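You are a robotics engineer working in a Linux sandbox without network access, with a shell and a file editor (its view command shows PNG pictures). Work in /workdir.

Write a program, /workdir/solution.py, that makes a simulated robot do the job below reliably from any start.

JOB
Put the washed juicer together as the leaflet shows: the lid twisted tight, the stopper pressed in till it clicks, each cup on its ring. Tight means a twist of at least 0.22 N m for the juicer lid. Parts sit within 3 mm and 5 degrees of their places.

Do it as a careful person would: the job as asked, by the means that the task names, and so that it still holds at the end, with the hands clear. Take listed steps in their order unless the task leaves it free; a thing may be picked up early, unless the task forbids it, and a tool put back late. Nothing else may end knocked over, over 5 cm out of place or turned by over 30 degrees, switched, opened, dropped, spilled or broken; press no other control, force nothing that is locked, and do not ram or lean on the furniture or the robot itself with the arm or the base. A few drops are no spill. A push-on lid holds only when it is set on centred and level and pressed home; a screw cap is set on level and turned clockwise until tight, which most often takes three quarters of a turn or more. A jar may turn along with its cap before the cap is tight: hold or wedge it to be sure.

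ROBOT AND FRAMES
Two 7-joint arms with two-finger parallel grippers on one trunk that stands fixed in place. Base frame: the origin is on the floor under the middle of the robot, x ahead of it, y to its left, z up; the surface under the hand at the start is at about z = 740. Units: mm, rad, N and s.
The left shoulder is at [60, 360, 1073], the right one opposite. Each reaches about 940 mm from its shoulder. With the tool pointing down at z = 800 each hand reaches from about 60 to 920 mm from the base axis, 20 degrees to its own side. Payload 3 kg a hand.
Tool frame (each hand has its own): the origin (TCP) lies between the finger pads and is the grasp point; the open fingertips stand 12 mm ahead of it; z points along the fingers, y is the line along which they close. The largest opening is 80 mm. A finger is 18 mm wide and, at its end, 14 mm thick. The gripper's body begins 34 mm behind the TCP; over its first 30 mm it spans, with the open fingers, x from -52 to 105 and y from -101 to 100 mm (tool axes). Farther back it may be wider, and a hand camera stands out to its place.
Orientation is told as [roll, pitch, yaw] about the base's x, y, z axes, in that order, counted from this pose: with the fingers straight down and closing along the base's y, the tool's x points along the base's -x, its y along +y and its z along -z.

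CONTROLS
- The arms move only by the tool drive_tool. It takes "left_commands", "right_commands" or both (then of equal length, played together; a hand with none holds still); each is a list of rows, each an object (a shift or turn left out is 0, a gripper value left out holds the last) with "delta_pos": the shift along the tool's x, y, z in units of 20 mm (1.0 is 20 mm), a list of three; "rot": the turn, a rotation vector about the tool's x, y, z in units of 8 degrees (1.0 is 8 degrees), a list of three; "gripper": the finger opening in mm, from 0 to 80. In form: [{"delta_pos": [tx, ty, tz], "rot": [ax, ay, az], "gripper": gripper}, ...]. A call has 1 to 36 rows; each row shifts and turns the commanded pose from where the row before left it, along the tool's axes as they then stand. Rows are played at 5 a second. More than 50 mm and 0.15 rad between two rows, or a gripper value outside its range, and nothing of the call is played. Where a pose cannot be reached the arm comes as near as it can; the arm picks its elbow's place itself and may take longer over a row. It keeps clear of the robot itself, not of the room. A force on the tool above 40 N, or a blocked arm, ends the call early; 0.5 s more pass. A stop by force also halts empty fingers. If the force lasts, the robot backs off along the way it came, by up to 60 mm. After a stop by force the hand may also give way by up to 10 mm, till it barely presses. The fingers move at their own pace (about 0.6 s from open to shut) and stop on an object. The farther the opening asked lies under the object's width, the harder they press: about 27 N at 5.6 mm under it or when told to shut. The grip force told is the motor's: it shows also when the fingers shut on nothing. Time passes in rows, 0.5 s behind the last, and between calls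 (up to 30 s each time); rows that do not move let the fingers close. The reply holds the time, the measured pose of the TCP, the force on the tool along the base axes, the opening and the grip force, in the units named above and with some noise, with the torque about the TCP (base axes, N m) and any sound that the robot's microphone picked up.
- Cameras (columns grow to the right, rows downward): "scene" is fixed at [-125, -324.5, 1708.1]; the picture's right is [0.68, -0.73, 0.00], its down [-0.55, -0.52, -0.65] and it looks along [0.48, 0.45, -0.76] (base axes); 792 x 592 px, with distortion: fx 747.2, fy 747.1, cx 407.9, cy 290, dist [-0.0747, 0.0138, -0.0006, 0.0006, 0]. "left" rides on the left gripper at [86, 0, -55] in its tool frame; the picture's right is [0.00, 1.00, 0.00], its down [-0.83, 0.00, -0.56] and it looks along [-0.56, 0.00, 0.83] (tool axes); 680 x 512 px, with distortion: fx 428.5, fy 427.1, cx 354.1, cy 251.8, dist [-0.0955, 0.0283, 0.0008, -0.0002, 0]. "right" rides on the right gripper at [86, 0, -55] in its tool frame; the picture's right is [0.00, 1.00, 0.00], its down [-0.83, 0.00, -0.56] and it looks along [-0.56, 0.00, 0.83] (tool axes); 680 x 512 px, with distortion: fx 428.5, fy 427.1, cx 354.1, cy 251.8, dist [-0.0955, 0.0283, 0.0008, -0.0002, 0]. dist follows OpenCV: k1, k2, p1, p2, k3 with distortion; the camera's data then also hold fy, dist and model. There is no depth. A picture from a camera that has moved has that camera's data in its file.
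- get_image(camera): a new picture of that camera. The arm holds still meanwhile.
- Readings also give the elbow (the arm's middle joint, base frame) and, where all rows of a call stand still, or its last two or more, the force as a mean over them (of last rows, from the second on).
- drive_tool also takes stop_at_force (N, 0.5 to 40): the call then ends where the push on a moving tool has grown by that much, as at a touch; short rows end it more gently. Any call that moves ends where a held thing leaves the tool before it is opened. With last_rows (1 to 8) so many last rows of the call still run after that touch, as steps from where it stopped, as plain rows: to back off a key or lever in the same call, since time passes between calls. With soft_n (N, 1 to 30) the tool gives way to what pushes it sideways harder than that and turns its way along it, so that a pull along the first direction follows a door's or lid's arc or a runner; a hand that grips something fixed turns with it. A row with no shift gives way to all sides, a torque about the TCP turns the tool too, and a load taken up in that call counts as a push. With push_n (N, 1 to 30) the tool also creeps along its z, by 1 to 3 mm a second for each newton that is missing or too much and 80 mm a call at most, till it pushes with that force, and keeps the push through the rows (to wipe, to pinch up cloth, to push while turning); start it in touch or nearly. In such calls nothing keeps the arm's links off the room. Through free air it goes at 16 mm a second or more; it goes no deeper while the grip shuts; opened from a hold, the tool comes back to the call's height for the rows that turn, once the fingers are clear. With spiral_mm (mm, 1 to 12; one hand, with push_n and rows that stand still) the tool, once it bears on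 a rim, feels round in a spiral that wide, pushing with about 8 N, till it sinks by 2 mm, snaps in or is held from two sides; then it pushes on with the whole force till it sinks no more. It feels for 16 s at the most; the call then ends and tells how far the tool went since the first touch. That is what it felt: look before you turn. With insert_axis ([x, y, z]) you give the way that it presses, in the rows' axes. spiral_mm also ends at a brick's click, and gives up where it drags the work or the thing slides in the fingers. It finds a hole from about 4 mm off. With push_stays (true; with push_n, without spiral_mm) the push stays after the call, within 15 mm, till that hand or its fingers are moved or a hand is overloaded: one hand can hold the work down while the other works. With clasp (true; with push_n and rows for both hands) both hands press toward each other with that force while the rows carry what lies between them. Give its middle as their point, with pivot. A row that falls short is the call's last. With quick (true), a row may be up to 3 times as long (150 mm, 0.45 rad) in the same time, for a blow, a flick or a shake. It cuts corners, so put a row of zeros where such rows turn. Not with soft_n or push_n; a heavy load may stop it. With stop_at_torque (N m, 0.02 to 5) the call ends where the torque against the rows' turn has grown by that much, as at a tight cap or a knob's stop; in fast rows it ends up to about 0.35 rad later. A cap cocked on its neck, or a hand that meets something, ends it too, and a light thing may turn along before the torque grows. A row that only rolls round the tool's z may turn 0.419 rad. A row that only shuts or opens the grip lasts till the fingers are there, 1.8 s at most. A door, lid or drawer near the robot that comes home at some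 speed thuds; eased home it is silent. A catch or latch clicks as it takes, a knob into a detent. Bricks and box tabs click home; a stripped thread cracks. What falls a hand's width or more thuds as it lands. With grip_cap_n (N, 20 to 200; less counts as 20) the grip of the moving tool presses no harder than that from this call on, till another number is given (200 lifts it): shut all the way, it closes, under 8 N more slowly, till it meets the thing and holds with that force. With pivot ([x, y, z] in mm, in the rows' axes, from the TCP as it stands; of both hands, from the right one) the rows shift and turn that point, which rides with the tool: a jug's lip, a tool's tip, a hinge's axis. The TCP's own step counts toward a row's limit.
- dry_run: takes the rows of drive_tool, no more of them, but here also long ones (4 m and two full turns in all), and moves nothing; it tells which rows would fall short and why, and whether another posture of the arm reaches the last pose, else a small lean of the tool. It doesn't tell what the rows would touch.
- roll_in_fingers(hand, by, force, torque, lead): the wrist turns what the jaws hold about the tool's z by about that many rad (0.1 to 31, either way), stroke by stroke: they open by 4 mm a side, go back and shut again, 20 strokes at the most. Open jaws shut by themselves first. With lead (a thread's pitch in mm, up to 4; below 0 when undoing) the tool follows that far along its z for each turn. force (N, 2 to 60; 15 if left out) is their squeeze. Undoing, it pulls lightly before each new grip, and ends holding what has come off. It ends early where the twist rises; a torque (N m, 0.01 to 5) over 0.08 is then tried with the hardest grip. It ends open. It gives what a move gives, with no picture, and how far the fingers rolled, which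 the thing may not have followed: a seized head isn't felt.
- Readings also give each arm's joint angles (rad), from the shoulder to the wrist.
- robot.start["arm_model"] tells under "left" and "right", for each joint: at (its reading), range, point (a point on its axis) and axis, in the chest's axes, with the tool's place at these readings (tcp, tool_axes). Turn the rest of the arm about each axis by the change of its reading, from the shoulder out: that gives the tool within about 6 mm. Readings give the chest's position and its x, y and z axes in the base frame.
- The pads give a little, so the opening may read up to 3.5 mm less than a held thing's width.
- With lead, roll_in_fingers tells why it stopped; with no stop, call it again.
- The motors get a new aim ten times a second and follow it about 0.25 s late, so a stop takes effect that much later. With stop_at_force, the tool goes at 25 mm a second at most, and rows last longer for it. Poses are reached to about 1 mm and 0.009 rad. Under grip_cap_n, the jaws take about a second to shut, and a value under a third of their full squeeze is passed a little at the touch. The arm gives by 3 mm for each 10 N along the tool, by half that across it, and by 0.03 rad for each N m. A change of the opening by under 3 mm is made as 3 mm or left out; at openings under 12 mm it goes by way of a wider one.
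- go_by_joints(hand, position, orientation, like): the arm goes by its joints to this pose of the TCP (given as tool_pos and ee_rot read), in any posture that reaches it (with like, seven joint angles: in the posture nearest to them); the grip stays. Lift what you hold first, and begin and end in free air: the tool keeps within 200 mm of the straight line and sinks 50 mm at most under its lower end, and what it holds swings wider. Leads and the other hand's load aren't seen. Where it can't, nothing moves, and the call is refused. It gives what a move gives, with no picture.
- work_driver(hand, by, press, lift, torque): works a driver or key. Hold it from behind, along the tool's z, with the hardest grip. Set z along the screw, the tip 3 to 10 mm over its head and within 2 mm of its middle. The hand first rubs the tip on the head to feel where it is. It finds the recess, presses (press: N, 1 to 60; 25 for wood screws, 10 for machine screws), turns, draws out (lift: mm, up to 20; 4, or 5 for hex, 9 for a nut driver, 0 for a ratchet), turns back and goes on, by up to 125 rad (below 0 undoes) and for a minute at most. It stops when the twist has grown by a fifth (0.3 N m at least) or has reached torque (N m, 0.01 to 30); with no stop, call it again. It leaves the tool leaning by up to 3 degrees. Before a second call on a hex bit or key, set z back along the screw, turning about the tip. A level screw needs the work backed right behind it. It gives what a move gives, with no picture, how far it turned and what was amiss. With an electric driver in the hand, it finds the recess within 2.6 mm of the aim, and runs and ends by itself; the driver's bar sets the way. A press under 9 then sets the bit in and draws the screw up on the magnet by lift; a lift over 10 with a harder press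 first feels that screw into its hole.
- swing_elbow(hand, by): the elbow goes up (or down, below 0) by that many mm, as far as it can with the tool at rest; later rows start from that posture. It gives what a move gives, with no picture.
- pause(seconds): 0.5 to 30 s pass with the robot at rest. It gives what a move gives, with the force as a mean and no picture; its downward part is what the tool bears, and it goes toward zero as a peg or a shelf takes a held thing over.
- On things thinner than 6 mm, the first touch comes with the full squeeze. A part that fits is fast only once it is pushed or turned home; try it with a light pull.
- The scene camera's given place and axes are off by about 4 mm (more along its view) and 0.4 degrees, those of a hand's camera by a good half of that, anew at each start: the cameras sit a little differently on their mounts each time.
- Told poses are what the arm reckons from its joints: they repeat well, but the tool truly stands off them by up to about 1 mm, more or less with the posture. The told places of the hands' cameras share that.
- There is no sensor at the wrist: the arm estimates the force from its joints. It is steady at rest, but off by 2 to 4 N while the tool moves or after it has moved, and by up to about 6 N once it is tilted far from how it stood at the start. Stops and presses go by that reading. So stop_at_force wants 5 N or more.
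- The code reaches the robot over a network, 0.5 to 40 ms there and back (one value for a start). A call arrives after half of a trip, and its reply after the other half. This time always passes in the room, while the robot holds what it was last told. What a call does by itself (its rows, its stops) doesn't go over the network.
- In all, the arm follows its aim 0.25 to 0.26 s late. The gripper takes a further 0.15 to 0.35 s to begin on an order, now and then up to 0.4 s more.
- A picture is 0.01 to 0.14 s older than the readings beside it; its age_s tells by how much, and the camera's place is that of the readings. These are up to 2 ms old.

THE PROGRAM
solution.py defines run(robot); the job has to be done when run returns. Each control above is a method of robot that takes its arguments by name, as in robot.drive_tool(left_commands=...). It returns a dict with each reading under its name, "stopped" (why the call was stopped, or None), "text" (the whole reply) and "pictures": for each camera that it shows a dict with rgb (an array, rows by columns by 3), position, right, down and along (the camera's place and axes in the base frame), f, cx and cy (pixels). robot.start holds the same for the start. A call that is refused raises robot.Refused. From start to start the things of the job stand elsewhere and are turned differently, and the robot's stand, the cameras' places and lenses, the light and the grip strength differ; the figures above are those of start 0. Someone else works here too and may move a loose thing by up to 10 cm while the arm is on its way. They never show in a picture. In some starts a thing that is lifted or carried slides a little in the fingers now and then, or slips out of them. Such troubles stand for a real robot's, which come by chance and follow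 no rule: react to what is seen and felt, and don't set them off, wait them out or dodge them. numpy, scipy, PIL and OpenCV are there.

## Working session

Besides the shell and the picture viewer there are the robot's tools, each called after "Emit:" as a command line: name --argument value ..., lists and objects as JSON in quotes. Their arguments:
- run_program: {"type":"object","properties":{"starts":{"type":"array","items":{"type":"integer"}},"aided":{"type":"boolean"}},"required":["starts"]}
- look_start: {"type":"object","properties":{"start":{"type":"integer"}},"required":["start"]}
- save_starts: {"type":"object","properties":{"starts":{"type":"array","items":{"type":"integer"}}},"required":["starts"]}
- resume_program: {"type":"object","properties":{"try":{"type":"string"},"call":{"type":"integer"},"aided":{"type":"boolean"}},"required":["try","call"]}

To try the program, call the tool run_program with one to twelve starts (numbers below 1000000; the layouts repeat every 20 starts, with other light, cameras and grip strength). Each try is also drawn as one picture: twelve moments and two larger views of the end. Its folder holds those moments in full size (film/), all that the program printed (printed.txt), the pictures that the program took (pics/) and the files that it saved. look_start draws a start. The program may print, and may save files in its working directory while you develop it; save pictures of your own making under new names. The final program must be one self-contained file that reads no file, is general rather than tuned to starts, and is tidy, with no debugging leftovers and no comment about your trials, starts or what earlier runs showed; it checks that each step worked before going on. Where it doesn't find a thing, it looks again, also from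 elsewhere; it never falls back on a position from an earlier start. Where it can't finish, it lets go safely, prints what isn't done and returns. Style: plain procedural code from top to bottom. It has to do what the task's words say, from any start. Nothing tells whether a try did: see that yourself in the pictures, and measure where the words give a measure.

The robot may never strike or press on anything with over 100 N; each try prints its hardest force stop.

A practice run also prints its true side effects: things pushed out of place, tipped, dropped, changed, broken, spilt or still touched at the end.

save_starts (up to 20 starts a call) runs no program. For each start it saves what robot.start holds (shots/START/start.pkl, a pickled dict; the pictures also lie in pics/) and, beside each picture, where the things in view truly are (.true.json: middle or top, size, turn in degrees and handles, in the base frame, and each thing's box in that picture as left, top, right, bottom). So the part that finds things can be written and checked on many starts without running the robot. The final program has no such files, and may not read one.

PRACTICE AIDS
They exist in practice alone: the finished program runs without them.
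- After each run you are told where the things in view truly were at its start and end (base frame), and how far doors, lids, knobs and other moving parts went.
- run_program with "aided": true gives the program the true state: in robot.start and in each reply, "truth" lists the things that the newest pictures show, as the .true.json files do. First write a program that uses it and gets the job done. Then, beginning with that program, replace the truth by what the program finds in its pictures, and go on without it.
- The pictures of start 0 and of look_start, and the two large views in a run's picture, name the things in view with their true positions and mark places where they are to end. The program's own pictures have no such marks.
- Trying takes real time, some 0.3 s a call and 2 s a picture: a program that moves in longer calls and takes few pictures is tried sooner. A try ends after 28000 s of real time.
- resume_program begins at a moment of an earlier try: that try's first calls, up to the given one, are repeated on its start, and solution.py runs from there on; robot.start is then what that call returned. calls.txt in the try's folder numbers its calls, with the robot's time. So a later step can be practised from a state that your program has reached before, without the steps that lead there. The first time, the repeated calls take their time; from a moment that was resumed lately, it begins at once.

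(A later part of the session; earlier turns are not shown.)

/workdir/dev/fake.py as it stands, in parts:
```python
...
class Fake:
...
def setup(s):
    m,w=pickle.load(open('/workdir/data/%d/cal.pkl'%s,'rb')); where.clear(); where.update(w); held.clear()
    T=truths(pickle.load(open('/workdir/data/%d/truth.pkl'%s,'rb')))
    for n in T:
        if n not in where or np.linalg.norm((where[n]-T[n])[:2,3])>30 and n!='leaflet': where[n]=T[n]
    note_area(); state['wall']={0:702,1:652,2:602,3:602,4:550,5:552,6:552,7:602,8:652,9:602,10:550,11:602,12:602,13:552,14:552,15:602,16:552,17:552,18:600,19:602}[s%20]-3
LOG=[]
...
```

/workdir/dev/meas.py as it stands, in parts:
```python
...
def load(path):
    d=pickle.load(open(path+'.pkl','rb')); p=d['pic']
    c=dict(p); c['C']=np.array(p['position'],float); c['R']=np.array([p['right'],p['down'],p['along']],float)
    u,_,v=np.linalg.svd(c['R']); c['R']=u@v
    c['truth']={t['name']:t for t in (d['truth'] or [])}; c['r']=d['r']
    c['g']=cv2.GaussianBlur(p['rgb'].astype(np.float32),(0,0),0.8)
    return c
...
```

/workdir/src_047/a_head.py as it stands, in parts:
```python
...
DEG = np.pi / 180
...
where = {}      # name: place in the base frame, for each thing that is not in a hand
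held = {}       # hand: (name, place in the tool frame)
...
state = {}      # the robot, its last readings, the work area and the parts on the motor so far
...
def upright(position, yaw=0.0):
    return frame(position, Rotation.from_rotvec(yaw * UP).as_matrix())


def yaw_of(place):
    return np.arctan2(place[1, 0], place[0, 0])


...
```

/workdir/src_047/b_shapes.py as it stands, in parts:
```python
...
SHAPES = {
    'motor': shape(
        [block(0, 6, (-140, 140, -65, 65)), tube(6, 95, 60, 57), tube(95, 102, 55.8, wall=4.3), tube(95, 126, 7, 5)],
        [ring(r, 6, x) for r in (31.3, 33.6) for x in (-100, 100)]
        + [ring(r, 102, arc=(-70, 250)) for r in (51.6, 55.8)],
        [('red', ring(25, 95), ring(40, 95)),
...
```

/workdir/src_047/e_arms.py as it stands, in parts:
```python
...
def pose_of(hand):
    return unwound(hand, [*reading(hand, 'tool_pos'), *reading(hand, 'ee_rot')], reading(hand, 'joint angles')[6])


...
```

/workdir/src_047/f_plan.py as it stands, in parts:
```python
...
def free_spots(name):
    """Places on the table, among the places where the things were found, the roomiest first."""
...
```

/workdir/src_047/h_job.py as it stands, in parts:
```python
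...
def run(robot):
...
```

```bash
cd /workdir; cat src/g_look.py; cat dev/build.py
```

```text
# ---------------------------------------------------------------- looking round

# Where the left hand looks from, as x, y, pitch and yaw in degrees; the right hand mirrors it.
STATIONS = [(560, 330, 0, 70), (640, 340, 0, 0), (640, 340, 22, 0), (450, 340, 28, 0),
            (450, 120, 28, 0), (640, 120, 22, 0), (640, 120, 0, 0), (560, 260, 0, -90)]
LOOK_HEIGHT = 1085
LOW, HIGH = np.array([230, -480]), np.array([1000, 740])


def look_from(hand, poses):
    """Pictures from those of the poses to which there is a clear way."""
    views = []
    park(OTHER[hand])
    set_grip(hand, 80)
    for pose in poses:
        way = clear_way(hand, pose)
        if way:
            follow(hand, way)
            views.append(look(hand))
    return views


def sweep():
    """Pictures of the whole table."""
    views = []
    for hand in HANDS:
        poses = np.array([[x, SIDE[hand] * y, LOOK_HEIGHT, 0, pitch * DEG, SIDE[hand] * yaw * DEG]
                          for x, y, pitch, yaw in STATIONS])
        room = clearance(hand, poses, 80, scene(), PARKED[OTHER[hand]])[0].min(1)
        views += look_from(hand, poses[room > 20])
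    return views


def views_of(point, heights, number=3):
    """Pictures of a point from several sides, each from the least of the heights over it that is safe."""
    stations = {hand: [] for hand in HANDS}
    for hand in HANDS:
        for yaw in np.arange(-135, 136, 45) * DEG:
            poses = unwound(hand, [[*point + high * UP - ahead * (high + 40) * heading(yaw), 0, pitch * DEG, yaw]
                                   for pitch, ahead in ((-10, 0.6), (0, 0.4), (22, 0.08)) for high in heights])
            room, beyond = clearance(hand, poses, 80, scene(), PARKED[OTHER[hand]])
            costs = np.max([strain(hand, moved(poses, lift * UP)) for lift in (0, 40)], 0)
            sight = np.linspace(point + 25 * UP, poses[:, :3] + tool_axes(poses) @ LENS[:3, 3], 30)
            costs += 150 * np.any([gap(name, local(where[name], sight)).min(0) < 5 for name in state['built']], 0)
            costs += 0.3 * (poses[:, 2] - point[2]) + 10 * yaw ** 2 - 0.05 * SIDE[hand] * point[1]
            costs = np.where((room.min(1) > 25) & (beyond == 0), np.minimum(costs, 900), 999)
            stations[hand].append((costs.min(), yaw, poses[costs.argmin()]))
        stations[hand] = sorted(stations[hand], key=lambda station: station[0])[:number]
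    hand = min(HANDS, key=lambda hand: sum(station[0] for station in stations[hand]))
    in_turn = sorted(stations[hand], key=lambda station: station[1])
    return look_from(hand, [pose for cost, _, pose in in_turn if cost < 900])


def best_fit(views, name, place, spreads, pivot=None):
    """Fits a thing within each spread in turn; a later, wider one has to fit clearly better, the more so
    the fewer edges there are to tell by. Gives how well the views bear the thing out, and its place.
    Colour counts less than in a search, as it fades in shadow."""
    results = [fit(views, name, place, surroundings(name), spread, pivot) for spread in spreads]
    qualities = np.array([merit(result, 0.45) for result in results])
    k = np.argmax(qualities - np.linspace(0, 1.3 / (results[0]['count'] + 15) ** 0.5, len(spreads)))
    return qualities[k], results[k]['place']


def surroundings(*without):
    """All things but the named ones, with those in the hands."""
    loads = [(name, tool_frame(pose_of(hand)) @ inside) for hand, (name, inside) in held.items() if name not in without]
    return scene(*without) + loads


def on_seat(name, ideal, views):
    """Looks for a part on its seat, where it may be cocked."""
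    turn = 2.0 * bool(SHAPES[name]['period'])
    spreads = [freedom([1.2, 1.2, 0.7], [0.5, 0.5, turn]), freedom([4, 4, 5], [5, 5, 2 * turn])]
    return best_fit(views, name, ideal, spreads, carry(ideal, SHAPES[name]['middle']))


def anyhow(views, name, low, high, spots=()):
    """Looks for a part that stands or lies on the table between two corners."""
    low = np.maximum(low, [state['table'][:, 0].min() - 80, LOW[1]])
    high = np.maximum(np.minimum(high, [state['area'][2] - 20, state['wall'] - 15]), low + 60)
    spots = [*spots, *odd_spots(views, name, low, high)]
    return better(search(views, name, low, high), search_fallen(views, name, spots))


def or_leaning(finding, views, name, spots):
    """A finding or, if it is not sure, a clearly better one of the part leaning on something near one of the spots."""
    if finding[0] >= SURE or not views:
        return finding
    leaning = search_fallen(views, name, spots, leaning=True)
    return leaning if leaning[0] > max(finding[0] + 0.1, 0.33) else finding


def right_way_up(views, name, place):
    """The gate and the cage differ from themselves upside down only by a few edges at their ends."""
    middle = SHAPES[name]['middle']
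    ways = [place, place @ shifted(np.array([0, 0, 0, 0, np.pi, 0]), middle)]
    results = [fit(views, name, way, scene(name), leeway(name, way, 1.5, 2), carry(way, middle)) for way in ways]
    k = np.argmax([result['edges'] - 0.02 * way[2, 2] for result, way in zip(results, ways)])
    return max(merit(result, 0.45) for result in results), results[k]['place']


def look_closer(name, quality, place):
    """Looks from close by at a part that may have fallen over, or that has been seen only dimly."""
    two_faced = name in ('gate', 'cage')
    if quality == 0 or quality > SURE and tilt_of(place) < FALLEN and not two_faced:
        return quality, place
    where[name] = place
    spot = np.append(carry(place, SHAPES[name]['middle'])[:2], TABLE)
    views = views_of(spot, SHAPES[name]['reach'] + np.array([60, 90, 120, 170, 230]))
    del where[name]
    if views:
        flat = better(search(views, name, spot[:2] - 25, spot[:2] + 25), search_fallen(views, name, [spot]))
        quality, place = or_leaning(flat, views, name, [spot])
    return right_way_up(views, name, place) if views and two_faced and quality > SEEN else (quality, place)


def find(name):
    """Looks for a lost part: on its seat if it was lost there, on the table close by, all over the table
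    and behind the motor, and last whether it has been caught on the juicer."""
    near, goal, views, best = state['lost'][name], seat(name), [], (0.0, None)
    at_seat = near[2] > TABLE + 4 and np.linalg.norm((near - goal[:3, 3])[:2]) < 110
    seat_views = views_of(goal[:3, 3], (130, 180, 230)) if at_seat else []
    if seat_views:
        best = better(*[on_seat(name, frame(lift * UP) @ goal, seat_views) for lift in (0, 12, 25, 38)])
    if best[0] < SURE:
        below = np.append(near[:2], TABLE)
        views = views_of(below, (200, 270, 345))
        best = better(best, look_closer(name, *anyhow(views, name, near[:2] - 170, near[:2] + 170, [below])))
    if best[0] < SURE:
        behind = where['motor'][:3, 3] + 115 * heading(0)
        views = views_of(behind, (200, 270, 345)) + views
        best = better(best, look_closer(name, *anyhow(views[:3], name, behind[:2] - [70, 170], behind[:2] + 170)))
    if best[0] < SURE:
        best = better(best, look_closer(name, *anyhow(views + sweep(), name, LOW, HIGH)))
    around = [0 * UP] + [25 * heading(angle) for angle in np.arange(0, 360, 60) * DEG]
    spots = [goal[:3, 3] + aside + lift * UP for aside in around for lift in (4, 24, 44)]
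    best = or_leaning(best, seat_views, name, spots)
    if best[0] < SEEN:
        raise Trouble('the %s is not to be seen' % name)
    where[name] = best[1]
    del state['lost'][name]


def lose(name):
    state['lost'][name] = carry(where.pop(name), SHAPES[name]['middle'] * [1, 1, 0])


def note_wall(views):
    """Notes where the left edge of the table runs, along which there is a wall: the first long edge past the things."""
    ys = np.arange(max(place[1, 3] for _, place in scene()) + 10, 900, 2.0)
    shown = layer(views, [open_pixels(view, []) for view in views], np.arange(300, 800, 6.0), ys, TABLE, 3.0)[0].mean(0)
    state['wall'] = ys[np.argmax(shown >= 0.75 * shown.max())]


def note_area():
    """Notes how far the things reach to the left, to the right and to the back: so far there is no wall."""
    skin = np.vstack([carry(place, SHAPES[name]['skin']) for name, place in scene()])
    state['area'] = (max(skin[:, 1].max() + 25, 470), min(skin[:, 1].min() - 25, -470), skin[:, 0].max() + 25)
    state['table'] = cv2.convexHull(np.array([place[:2, 3] for _, place in scene()], np.float32))[:, 0]


def survey():
    """Finds all things, and from them the true places of the cameras and the room there is to work in."""
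    views, doubtful = sweep(), []
    for name in list(SHAPES)[:-2]:
        quality, place = search(views, name, LOW, HIGH, 3.0 if name in ('motor', 'leaflet') else 1.5)
        if name == 'motor':
            if quality < SEEN:
                raise Trouble('the motor is not to be seen')
            ways_round = [place, place @ upright([0, 0, 0], np.pi)]
            results = [fit(views, name, place, [], on_table(name)) for place in ways_round]
            k = np.argmax([merit(result) for result in results])
            where[name] = results[k]['place']
            calibrate(views, [name])
        elif quality > SEEN or name in SEATS:
            where[name] = place
        if name in SEATS and quality < SURE:
            doubtful.append(name)
    for _ in range(2):
        calibrate(views, [name for name in where if name != 'leaflet' and name not in doubtful])
    for name in doubtful:
        lose(name)
    note_wall(views)
    note_area()
    for name in doubtful:
        find(name)
    note_area()


def see_load(hand, view):
    """Measures how a part sits in the fingers; if it has slid, till the result stays the same."""
    name = held[hand][0]
    turn, axes = bool(SHAPES[name]['period']), upright([0, 0, 0], pose_of(hand)[5])[:3, :3]
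    along = 2.5 if GRIPS[name]['waists'][0][3] and not turn else 1.2
    spreads = [freedom([along, 0.8, 0.8], [0.7, 0.7, 3 * turn], axes),
               freedom([along, 0.8, 7], [0.7, 1.2, 3 * turn], axes),
               freedom([4, 1.5, 7], [4, 8, 8 * turn], axes)]
    for _ in range(4):
        old = view['tool'] @ held[hand][1]
        quality, place = best_fit([view], name, old, spreads, view['tool'][:3, 3])
        if quality > SEEN:
            held[hand] = (name, np.linalg.inv(view['tool']) @ place)
        if quality > SEEN and np.linalg.norm((place - old)[:3, 3]) < 3.5:
            return


def see_seat(name, view):
    """Measures where the seat of a part is. The bowl and the lid can only be near the axis of the motor."""
    base = SEATS[name][0]
    old = upright([*where['motor'][:2, 3], where[base][2, 3]], yaw_of(where[base]))
    spreads = [freedom([1.2, 1.2, 0.5], [0, 0, {'motor': 0.2, 'bowl': 2.5, 'lid': 0}[base]])]
    quality, place = best_fit([view], base, old, spreads + [on_table(base, 4, 1)] * (base == 'motor'))
    if quality > SEEN:
        where[base] = upright([*place[:2, 3], old[2, 3]], yaw_of(place))
    return seat(name)


"""build.py [final] | [stop=TAG] [resume=RUN:TAG]"""
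import sys,glob,pickle
src=''.join(open(f).read() for f in sorted(glob.glob('/workdir/src/[a-z]_*.py')))
o=dict(a.split('=',1) for a in sys.argv[1:] if '=' in a)
if 'final' not in sys.argv:
    src+="\n_TRACE=[f for f in 'take set_aside move_on_table line_up lower turn_in_auger turn_lid reach_for let_go press_seal check_seated touch_top recover find travel shove put_down'.split() if f in globals()]\n_STOP=%r\n"%o.get('stop')
    if 'resume' in o:
        run,tag=o['resume'].split(':'); d=glob.glob('/workdir/runs/%s*'%run)[0]; D=pickle.load(open(d+'/dbg.pkl','rb')); tag,_,n=tag.partition('@'); s=D['snaps'][tag]
        if n: L=[L for L in D['looks'] if L['n']>=int(n)][0]; s={k:L[k] for k in ('where','held','mount','state','n')}; s['again']=1
        src+='import pickle\n_RESUME=%r\n_RESUME_STATE=pickle.loads(%r)\n'%(tag,pickle.dumps(s)); print('resume',d,'call',s['n'])
    else: src+='_RESUME=None\n'
    src+=open('/workdir/dev/wrap.py').read()
    if 'drill' in o: src+='_DRILL=%r\n_SEED=%d\n_COUNT=%d\n'%(o['drill'].split(','),int(o.get('seed',0)),int(o.get('count',1)))+open('/workdir/dev/drill%s.py'%('2' if 'topple' in sys.argv else '')).read()
open('/workdir/solution.py','w').write(src.rstrip()+'\n'); compile(src,'s','exec'); print(len(src.split('\n')),'lines')
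```

```bash
cd /workdir; sed -n 120,200p runs/048_start252/calls.txt; cat runs/048_start252/pics/088_left.json; python - <<'E'
import cv2, numpy as np, json
ns=['077','084','088','102','106','120','127','130']
ims=[]
for n in ns:
    im=cv2.imread(f'runs/048_start252/pics/{n}_left.png'); j=json.load(open(f'runs/048_start252/pics/{n}_left.json'))
    im=cv2.resize(im,None,fx=0.7,fy=0.7); cv2.putText(im,n+' '+str(np.round(j['position'])),(5,20),0,0.5,(0,255,255),1); ims.append(im)
    print(n,np.round(j['position']),np.round(j['along'],2),np.round(j['right'],2))
ims.append(ims[0]*0)
cv2.imwrite('pics/a.png',np.vstack([np.hstack(ims[i:i+3]) for i in (0,3,6)]))
E
```

```text
120 229.3 s drive_tool
121 238.4 s drive_tool
122 245.4 s drive_tool
123 246.3 s drive_tool
124 247.5 s drive_tool
125 261.0 s drive_tool
126 261.0 s dry_run
127 262.7 s drive_tool
128 263.9 s go_by_joints
129 265.6 s drive_tool
130 266.9 s drive_tool
{"position": [767.3, 215.8, 977.9], "right": [-0.7105, 0.7037, 0.0022], "down": [0.5061, 0.5088, 0.6965], "along": [0.489, 0.496, -0.7175], "f": 428.5, "cx": 354.1, "cy": 251.8, "fy": 427.1, "dist": [-0.0955, 0.0283, 0.0008, -0.0002, 0], "model": "radial", "age_s": 0.022}077 [794. 349. 848.] [ 0.77  0.47 -0.43] [-0.52  0.85 -0.  ]
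084 [696. 384. 978.] [ 0.69  0.   -0.72] [-0.  1. -0.]
088 [767. 216. 978.] [ 0.49  0.5  -0.72] [-0.71  0.7   0.  ]
102 [802. 397. 819.] [ 0.8   0.54 -0.27] [-0.56  0.83 -0.  ]
106 [842. 426. 761.] [ 0.8   0.53 -0.27] [-0.55  0.83 -0.  ]
120 [ 759.  248. 1048.] [ 0.49  0.49 -0.72] [-0.71  0.71  0.  ]
127 [813. 372. 822.] [ 0.68  0.68 -0.27] [-0.71  0.7   0.  ]
130 [845. 407. 765.] [ 0.69  0.67 -0.27] [-0.7   0.72  0.  ]
```

View /workdir/pics/a.png

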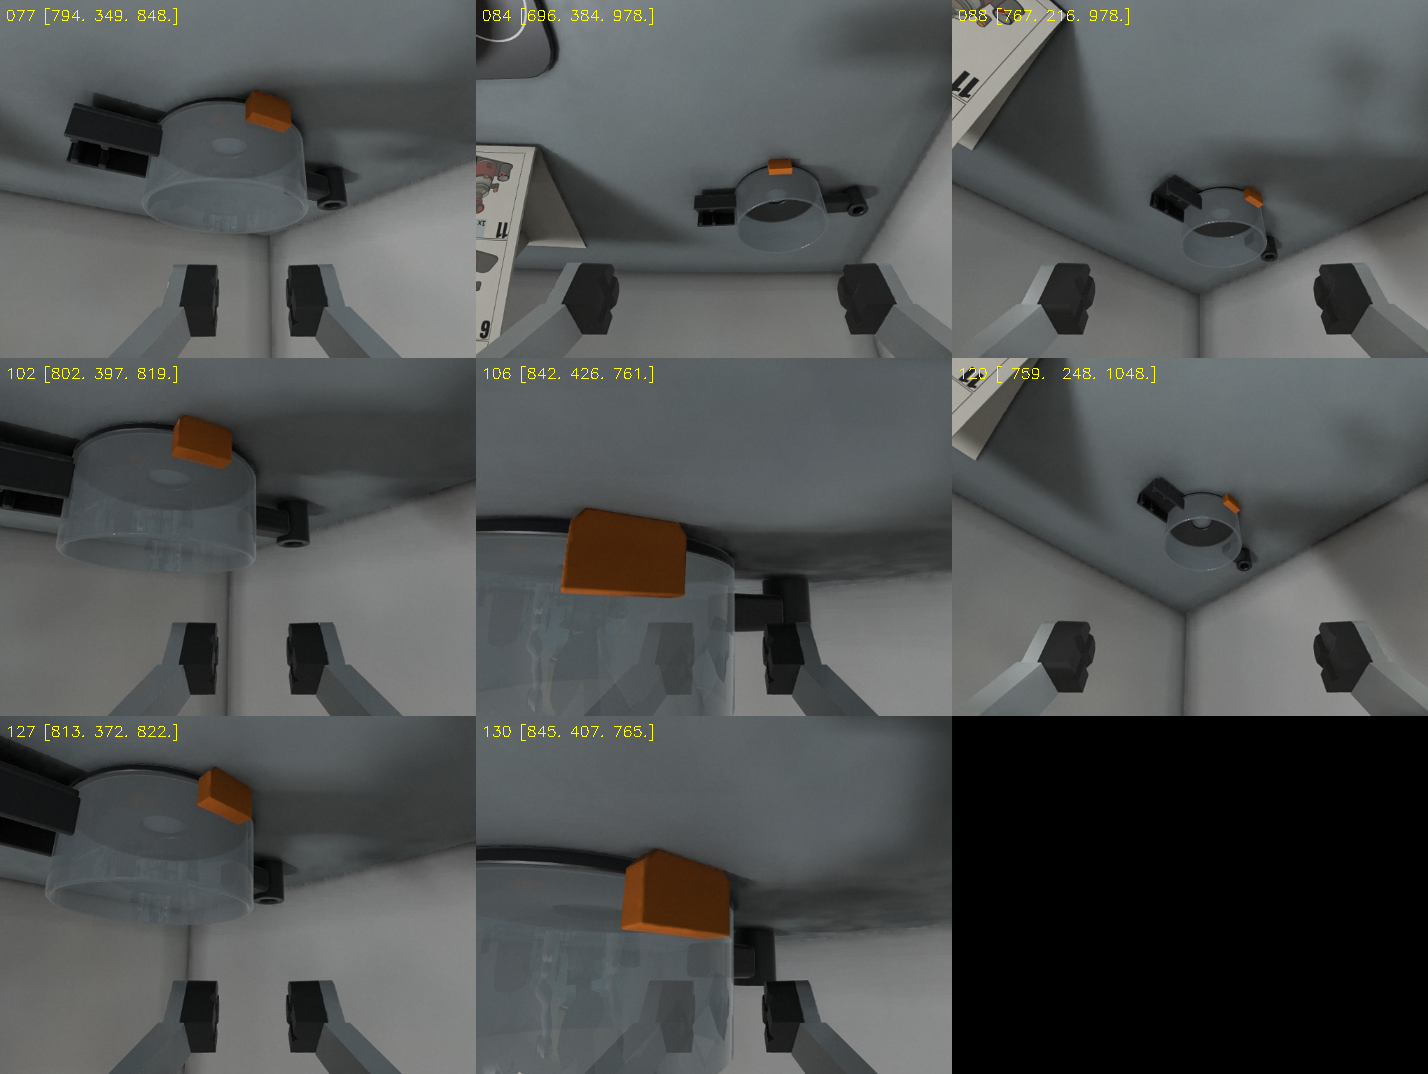

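```bash
cd /workdir/dev; cat fake.py; cat wrap.py | head -120; ls ../shots | head -50
```

```text
"""runs the real flow on a kinematic stand-in with perfect vision; python fake.py layouts"""
import vt,sys,time,traceback
from vt import *
exec(''.join(open(f).read() for f in sorted(glob.glob('/workdir/src/[e-z]_*.py'))), vars(vt))
from vt import *
G=vars(vt)
class Fake:
    class Refused(Exception): pass
    def __init__(s):
        s.T={h:tool_frame(PARKED[h]) for h in HANDS}; s.w={h:80. for h in HANDS}; s.n=0; s.rows=0; s.start=s.reply(); s.turned=0
    def reply(s,stopped=None,text=''):
        r=dict(stopped=stopped,text=text)
        for h in HANDS:
            p=pose_from(h,s.T[h]); r.update({h+'_tool_pos':list(p[:3]),h+'_ee_rot':list(p[3:]),h+'_grip_width':s.w[h],h+'_finger_force':20,h+'_elbow':posture(h,p)[2],h+'_joint angles':[0,0,0.58*posture(h,p)[0][0]+0.1,0,0,0,-0.785],h+'_ft_force':[0,0,0],h+'_wrist_torque':[0,0,1.0 if getattr(s,'turned',0)>184*DEG else 0]})
        return r
    def pause(s,**k): return s.reply()
    def swing_elbow(s,**k): return s.reply()
    def dry_run(s,**k): return dict(text='')
    def drive_tool(s,**k):
        s.n+=1
        for h in HANDS:
            for row in k.get(h+'_commands',[]):
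                s.rows+=1
                s.T[h]=s.T[h]@frame(20*np.array(row.get('delta_pos',[0,0,0.])),Rotation.from_rotvec(8*DEG*np.array(row.get('rot',[0,0,0.]))).as_matrix())
                if 'gripper' in row: s.w[h]=max(row['gripper'],OUT.get('width',0) if row['gripper']<33 and OUT.get('taking') else 0)
                if 'stop_at_torque' in k:
                    s.turned+=8*DEG*row['rot'][2]
                    if s.turned>184*DEG: return s.reply('torque')
        return s.reply(text='heard: snap')
OUT={}
def patch(name,f): old=G[name]; G[name]=f; return old
patch('look',lambda h:dict(tool=tool_frame(pose_of(h)),hand=h))
patch('best_fit',lambda v,n,p,s,pv=None:(0.9,p.copy()))
_take=patch('take',None)
def take(name,key,pose):
    OUT.update(taking=True,width=key[1][1]-1)
    takes=options('take',name,where[name],scene(name),OUT.get('spare',False))
    LOG.append('%s:%s%d'%(name[:3],key[0][0],takes[key][0] if key in takes else -1))
    try: _take(name,key,pose)
    finally: OUT['taking']=False
G['take']=take
_mot=patch('move_on_table',None)
def mot(name):
    OUT['spare']=True; LOG.append('RELAY(')
    try: _mot(name)
    finally: OUT['spare']=False
    LOG.append('->%s)'%where[name][:2,3].round().astype(int).tolist() if name in where else '?)')
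G['move_on_table']=mot
_feel=patch('feel',None)
def feel(hand,pose,step=5.0,force=6.0):
    left=_feel(hand,pose,step,force)
    if hand in held:
        name,inside=held[hand]; P=state['robot'].T[hand]@inside; low=carry(P,SHAPES[name]['skin'])[:,2].min()
        floor=resting(name)[2,3] if np.linalg.norm((P-seat(name))[:2,3])<5 else TABLE
        if low<floor: state['robot'].T[hand][2,3]+=floor-low; act('pause'); return floor-low
    return left
G['feel']=feel
_tt=patch('touch_top',None)
def tt(*a): _tt(*a); return 0
G['touch_top']=tt
_stroke=patch('stroke_of',None)
def stroke(h):
    r=_stroke(h); OUT['stroke '+h]='%s%d/%d'%(h[0],r[0],(r[1][5]-r[2][5])/DEG) if r[0]<np.inf else h[0]+'-'; return r
G['stroke_of']=stroke
def setup(s):
    m,w=pickle.load(open('/workdir/data/%d/cal.pkl'%s,'rb')); where.clear(); where.update(w); held.clear()
    T=truths(pickle.load(open('/workdir/data/%d/truth.pkl'%s,'rb')))
    for n in T:
        if n not in where or np.linalg.norm((where[n]-T[n])[:2,3])>30 and n!='leaflet': where[n]=T[n]
    note_area(); state['wall']={0:702,1:652,2:602,3:602,4:550,5:552,6:552,7:602,8:652,9:602,10:550,11:602,12:602,13:552,14:552,15:602,16:552,17:552,18:600,19:602}[s%20]-3
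LOG=[]
G['print']=lambda *a:LOG.append('[%s]'%' '.join(map(str,a)))
if __name__=='__main__':
  for s in map(int,sys.argv[1:]):
    LOG.clear(); t=time.time(); G['survey']=lambda:setup(s); r=Fake()
    try: run(r)
    except Exception: LOG.append(traceback.format_exc()[-700:])
    print(s,' '.join(LOG),OUT.get('stroke left'),OUT.get('stroke right'),'rows',r.rows,'%.0fs'%(time.time()-t),flush=True)


# ================= development wrapper
import pickle as _pk, copy as _cp, time as _tm, traceback as _tb
_FULL={'motor':'juicer motor','leaflet':'juicer leaflet','block':'stopper block','hopper':'feed hopper','bowl':'juicer bowl','seal':'shaft seal','gate':'pulp gate','stopper':'spout stopper','auger':'juicer auger','cage':'sweeper cage','strainer':'juice strainer','lid':'juicer lid','pulp cup':'pulp cup','pusher':'food pusher','juice cup':'juice cup'}
_D=dict(T={},n=0,looks=[],log=open('log.txt','w'),snaps={})
def _L(*a): print('%4d %6.1f'%(_D['n'],state['readings'].get('time',0)),*a,file=_D['log'],flush=True)
def _snap(): return _cp.deepcopy(dict(where=where,held=held,mount=mount,state={k:v for k,v in state.items() if k not in('robot','readings')}))
def _act(control,**k):
    _D['n']+=1
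    r=_act0(control,**k)
    for t in r.get('truth') or []: _D['T'][t['name']]=dict(t,n=_D['n'])
    if control=='get_image':
        h=k['camera']; p=r['pictures'][h]
        _D['looks'].append(dict(n=_D['n'],hand=h,pose=pose_of(h),opening=reading(h,'grip_width'),pic={a:b for a,b in p.items() if a!='rgb'},truth=r.get('truth'),other=pose_of(OTHER[h]),**_snap()))
    else:
        ex=' | '.join(l for l in r['text'].split('\n') if not l.startswith(('time','left_','right_','chest','left joints','right joints','truth')))
        for h in HANDS:
            if h+'_commands' in k or k.get('hand')==h:
                p=pose_of(h); _L('     .',h[0],len(k.get(h+'_commands',[])),p[:3].round(1).tolist(),(p[3:]/DEG).round(1).tolist(),'F',r[h+'_ft_force'],'Tz',r[h+'_wrist_torque'][2],'w',r[h+'_grip_width'],r[h+'_finger_force'],'el',round(np.linalg.norm(r[h+'_elbow']-posture(h,p)[2])),'ey',round(r[h+'_elbow'][1]),'q13',np.round(r[h+'_joint angles'][0:3:2],2).tolist(),'J' if control=='go_by_joints' else '',ex[:150])
    return r
_act0=act; act=_act
def in_reach(hand,poses):
    _D['n']+=1; rows=[row for row in rows_through(hand, poses, 150, 0.5) if row]; t=state['robot'].dry_run(**{hand+'_commands':rows[:36]})['text']
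    if 'fall short' in t: _L('   dry run refused',hand,poses[-1].round(1).tolist(),t[:200].replace('\n',' '))
    return 'fall short' not in t
def _true(name,place):
    t=_D['T'].get(_FULL.get(name))
    if not t or place is None: return ''
    c=carry(place,np.array([-2.7,-3.3,0] if name=='bowl' else [0,0,0.])+SHAPES[name]['height']/2*UP); per=SHAPES[name]['period']
    return 'ERR %s yaw %.1f truetilt %s age %d'%((c-t['centre']).round(1).tolist(),wrap(yaw_of(place)-t['yaw']*DEG,per)/DEG if per else 0,t['tilt'],_D['n']-t['n'])
_best_fit0=best_fit
def best_fit(view,name,place,spreads,pivot=None):
    r=_best_fit0(view,name,place,spreads,pivot)
    _L('   fit',name,'q %.2f'%r[0],'moved',(r[1]-place)[:3,3].round(1).tolist(),'yaw %.1f'%(wrap(yaw_of(r[1])-yaw_of(place))/DEG),'tilt %.1f'%(tilt_of(r[1])/DEG),_true(name,r[1]))
    return r
_search0=search
def search(views,name,*a):
    r=_search0(views,name,*a); _L('   search',name,'q %.2f'%r[0],None if r[1] is None else r[1][:2,3].round(1).tolist(),_true(name,r[1])); return r
_search_fallen0=search_fallen
def search_fallen(views,name,spots,**k):
    t=_tm.process_time(); r=_search_fallen0(views,name,spots,**k); _L('   fallen',name,k,'q %.2f'%r[0],None if r[1] is None else 'tilt %.0f'%(tilt_of(r[1])/DEG),_true(name,r[1]),'spots',[s[:2].round().tolist() for s in spots[:5]],'cpu %.0f'%(_tm.process_time()-t)); return r
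def _trace(fn):
    f=globals()[fn]
    def g(*a,**k):
        _L(fn,*[x for x in a if isinstance(x,(str,tuple))])
        try: return f(*a,**k)
        except Trouble as e:
            if not hasattr(e,'told'):
                e.told=1; _L('!!!',fn,e); _D.setdefault('msgs',[]).append(str(e))
                if 'to be seen' in str(e) and _D['msgs'].count(str(e))>1: print('Trouble twice:',e); raise SystemExit
            raise
    g.__name__=fn; globals()[fn]=g
for _f in _TRACE: _trace(_f)
_persist0=persist
def _save(): _pk.dump(dict(looks=_D['looks'],snaps=_D['snaps']),open('dbg.pkl','wb'))
def persist(step,*a):
    tag=' '.join([step.__name__,*a])
    if _D.get('skip'):
        if tag!=_D['skip']: return True
        _D['skip']=None; s=_RESUME_STATE; where.update(s['where']); held.update(s['held']); mount.update(s['mount']); state.update(s['state']); state.setdefault('blocked',[])
        if 'left_tool_pos' not in state['readings']: act('pause',seconds=0.5)
        if s.get('again'): _persist0(recover)
    if tag==_STOP: raise SystemExit
    _D['snaps'][tag]=dict(_snap(),n=_D['n']); _L('=====',tag,'cpu %.0f'%_tm.process_time())
    r=_persist0(step,*a); _save(); return r
_run0=run
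def run(robot):
    _D['skip']=_RESUME; _D['n']=_RESUME_STATE['n'] if _RESUME else 0
    try: _run0(robot)
    except SystemExit: print('stopped at',_STOP)
    except Exception: print(_tb.format_exc()[-900:])
    finally: _save()
    print('calls',_D['n'],'looks',len(_D['looks']),'cpu %.0f'%_tm.process_time())
0
1
10
11
12
13
14
15
16
17
18
19
2
3
4
5
6
7
8
9
```

```bash
cd /workdir/dev; export OMP_NUM_THREADS=1 OPENBLAS_NUM_THREADS=1; cat > t70.py <<'E'
import fake,sys
from fake import *
G=fake.G
s=int(sys.argv[1]); name=sys.argv[2]; pos=[float(sys.argv[3]),float(sys.argv[4]),740]; dyaw=float(sys.argv[5]) if len(sys.argv)>5 else 0
def sv():
    setup(s); print('was',where[name][:2,3].round(),yaw_of(where[name])/DEG,'area',state['area'],'wall',state['wall'],'hull',state['table'].round().tolist())
    where[name]=upright(pos,yaw_of(where[name])+dyaw*DEG)
G['survey']=sv
_p=G['plans_to_leave']
def p(hand,stance,rest):
    nm,inside=held[hand]; sp=free_spots(nm); r=_p(hand,stance,rest)
    print('  plans',len(r),'spots',len(sp),[x[:2].tolist() for x in sp[:6]],'pose',(pose_of(hand)/[1,1,1,DEG,DEG,DEG]).round())
    return r
G['plans_to_leave']=p
t=time.time(); r=Fake(); run(r); print(' '.join(LOG),time.time()-t)
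E
timeout 500 python t70.py 32 bowl 949 445
```

```text
was [939. 380.] -88.47851366771741 area (np.float64(533.2835383463913), np.float64(-470.8186181256871), np.float64(1099.780482213093)) wall 599 hull [[968.0, -26.0], [939.0, 380.0], [575.0, 469.0], [492.0, -87.0], [660.0, -401.0], [760.0, -289.0]]
  plans 4 spots 4 [[911.8877258300781, 378.6372985839844], [851.8877258300781, 398.6372985839844], [791.8877258300781, 398.6372985839844], [931.8877258300781, 318.6372985839844]] pose [914. 478. 810.   0. -40.  47.]
  plans 9 spots 28 [[531.8877258300781, 178.63729858398438], [571.8877258300781, 218.63729858398438], [751.8877258300781, 358.6372985839844], [731.8877258300781, 418.6372985839844], [811.8877258300781, 358.6372985839844], [871.8877258300781, 318.6372985839844]] pose [ 650. -151.  842.    0.    0.   -2.]
  plans 5 spots 16 [[551.8877258300781, 198.63729858398438], [691.8877258300781, -161.36270141601562], [771.8877258300781, 378.6372985839844], [831.8877258300781, 378.6372985839844], [891.8877258300781, 338.6372985839844], [931.8877258300781, 378.6372985839844]] pose [ 780. -169.  851.    0.  -10.    4.]
  plans 12 spots 40 [[511.8877258300781, -41.362701416015625], [571.8877258300781, -61.362701416015625], [531.8877258300781, 158.63729858398438], [591.8877258300781, 158.63729858398438], [631.8877258300781, -101.36270141601562], [551.8877258300781, 218.63729858398438]] pose [ 595. -261.  795.    0.    0.  -12.]
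  plans 10 spots 28 [[531.8877258300781, 178.63729858398438], [691.8877258300781, -161.36270141601562], [611.8877258300781, -281.3627014160156], [551.8877258300781, 238.63729858398438], [651.8877258300781, -381.3627014160156], [771.8877258300781, 378.6372985839844]] pose [ 657. -359.  820.    0.    0.    4.]
RELAY( bow:l1731 ->[852, 399]) bow:l45 sea:l53 cag:l10 str:l22 RELAY( aug:r22 ->[512, -21]) aug:l23 RELAY( lid:r9 ->[532, 139]) lid:l6 gat:r36 RELAY( sto:r15 ->[612, -21]) sto:l13 RELAY( hop:r6 ->[512, -41]) hop:l6 pus:l55 pul:r50 jui:l47 [The juicer is put together.] 23.286834478378296
```

```bash
cd /workdir/dev; export OMP_NUM_THREADS=1 OPENBLAS_NUM_THREADS=1; cat > t71.py <<'E'
import fake,sys
from fake import *
G=fake.G
def sv():
    setup(32); where['bowl']=upright([949,445,740],yaw_of(where['bowl'])); state['blocked'].append(np.array([852,399,740.]))
G['survey']=sv
t=time.time(); r=Fake(); run(r); print(' '.join(LOG)[:900],time.time()-t)
print({n:(round(SHAPES[n]['radius']),round(SHAPES[n]['reach']),len(SHAPES[n]['skin'])) for n in SHAPES})
E
timeout 500 python t71.py; grep -n "def laid_down" -A14 ../src/*.py; grep -n "def gap" -A14 ../src/*.py;  grep -n "def scene" -A5 ../src/*.py; grep -n "radius" ../src/*.py; cat ed.py
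```

```text
RELAY( bow:l1731 [Trouble: no clear way for the left hand] [Trouble: no room on the table for the bowl] [Trouble: no room on the table for the bowl] [Trouble: no room on the table for the bowl] [Trouble: no room on the table for the bowl] [Trouble: no room on the table for the bowl] [Trouble: no room on the table for the bowl] [Trouble: no room on the table for the bowl] [Trouble: no room on the table for the bowl] [Trouble: no room on the table for the bowl] [Trouble: no room on the table for the bowl] [Trouble: no room on the table for the bowl] [Trouble: no room on the table for the bowl] [Trouble: no room on the table for the bowl] [Trouble: no room on the table for the bowl] [Trouble: no room on the table for the bowl] [Not done: put the bowl on, put the seal on, press the seal down, put the cage on, put the strainer on, put the auger on, put the lid on, twist the lid tight, put the 11.188913583755493
{'motor': (154, 166, 1088), 'leaflet': (230, 266, 4570), 'block': (27, 29, 80), 'hopper': (45, 50, 338), 'bowl': (100, 100, 795), 'seal': (18, 19, 64), 'gate': (14, 21, 84), 'stopper': (11, 15, 104), 'auger': (28, 42, 375), 'cage': (46, 53, 528), 'strainer': (40, 51, 384), 'lid': (54, 72, 675), 'pulp cup': (30, 48, 351), 'pusher': (25, 48, 321), 'juice cup': (30, 48, 351), 'finger': (31, 30, 98), 'pads': (50, 50, 72)}
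../src/b_shapes.py:152:def laid_down(name, rotation):
../src/b_shapes.py-153-    """The place of a thing that is turned so, with its middle over the origin and its lowest point on it."""
../src/b_shapes.py-154-    model = SHAPES[name]
../src/b_shapes.py-155-    return frame(-np.append((rotation @ model['middle'])[:2], (model['skin'] @ rotation[2]).min()), rotation)
../src/b_shapes.py-156-
../src/b_shapes.py-157-
../src/b_shapes.py-158-def gap(name, points, opaque=False):
../src/b_shapes.py-159-    """Signed distance from points, given in the thing's own frame, to its solids."""
../src/b_shapes.py-160-    x, y, z = points[..., 0], points[..., 1], points[..., 2]
../src/b_shapes.py-161-    nearest = np.full(x.shape, np.inf)
../src/b_shapes.py-162-    for solid in SHAPES[name]['solids']:
../src/b_shapes.py-163-        if opaque and solid['clear']:
../src/b_shapes.py-164-            continue
../src/b_shapes.py-165-        z0, z1 = solid['z']
../src/b_shapes.py-166-        t = np.clip((z - z0) / (z1 - z0), 0, 1)
../src/b_shapes.py:158:def gap(name, points, opaque=False):
../src/b_shapes.py-159-    """Signed distance from points, given in the thing's own frame, to its solids."""
../src/b_shapes.py-160-    x, y, z = points[..., 0], points[..., 1], points[..., 2]
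../src/b_shapes.py-161-    nearest = np.full(x.shape, np.inf)
../src/b_shapes.py-162-    for solid in SHAPES[name]['solids']:
../src/b_shapes.py-163-        if opaque and solid['clear']:
../src/b_shapes.py-164-            continue
../src/b_shapes.py-165-        z0, z1 = solid['z']
../src/b_shapes.py-166-        t = np.clip((z - z0) / (z1 - z0), 0, 1)
../src/b_shapes.py-167-        size = [a + t * (b - a) for a, b in zip(solid['low'], solid['high'])]
../src/b_shapes.py-168-        if len(size) == 1:
../src/b_shapes.py-169-            beyond = np.hypot(x - solid['x'], y) - size[0]
../src/b_shapes.py-170-            apart = [np.maximum(beyond, -beyond - solid['wall'])]
../src/b_shapes.py-171-        else:
../src/b_shapes.py-172-            apart = [np.maximum(size[0] - x, x - size[1]), np.maximum(size[2] - y, y - size[3])]
../src/d_search.py:7:def scene(*without):
../src/d_search.py-8-    """All known things but the named ones, as a list of (name, place)."""
../src/d_search.py-9-    return [(name, place) for name, place in where.items() if name not in without]
../src/d_search.py-10-
../src/d_search.py-11-
../src/d_search.py-12-def on_table(name, shift=3.0, turn=3.0):
--
../src/f_plan.py:63:def scene_at(name):
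../src/f_plan.py-64-    """The other things as they will stand when it is the turn of this part."""
../src/f_plan.py-65-    earlier = set(list(SEATS)[:list(SEATS).index(name)]) - set(state['built'])
../src/f_plan.py-66-    return [(other, seat(other) if other in earlier else place) for other, place in scene(name)]
../src/f_plan.py-67-
../src/f_plan.py-68-
../src/b_shapes.py:4:    """An upright round solid with the radius r0 at the height z0 and r1 at z1."""
../src/b_shapes.py:55:                reach=np.linalg.norm(skin - middle, axis=1).max(), radius=np.hypot(skin[:, 0], skin[:, 1]).max())
../src/d_search.py:49:    model, margin = SHAPES[name], int(SHAPES[name]['radius'] / GRID) + 16
../src/d_search.py:65:    yaws = np.arange(0, model['period'] or 1e-3, min(2.5 * slack / model['radius'], 0.2))
../src/d_search.py:118:    shown = layer(views, masks, xs, ys, TABLE + 0.7 * model['radius'], 3.0) / 255
../src/e_arms.py:157:    """Balls that enclose the hand, as rows of x, y, z and radius in the tool frame."""
../src/f_plan.py:189:    room = np.min(room, 0) - SHAPES[name]['radius']
def sub(f,a,b):
    import glob
    f=glob.glob('/workdir/src/%s_*.py'%f[0])[0]
    s=open(f).read(); assert s.count(a)==1,(f,a,s.count(a)); open(f,'w').write(s.replace(a,b))
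def func(f,name,new):
    import glob,re
    f=glob.glob('/workdir/src/%s_*.py'%f[0])[0]
    s=open(f).read(); m=re.search(r'^def %s\(.*?(?=^\S|\Z)'%name,s.replace('\ndef %s('%name,'\ndef %s('%name),re.S|re.M)
    i=s.index('def %s('%name) if s.startswith('def %s('%name) else s.index('\ndef %s('%name)+1
    m=re.search(r'\n\n\n|\n*\Z',s[i:]); j=i+m.start()
    open(f,'w').write(s[:i]+new.strip('\n')+s[j:])
```

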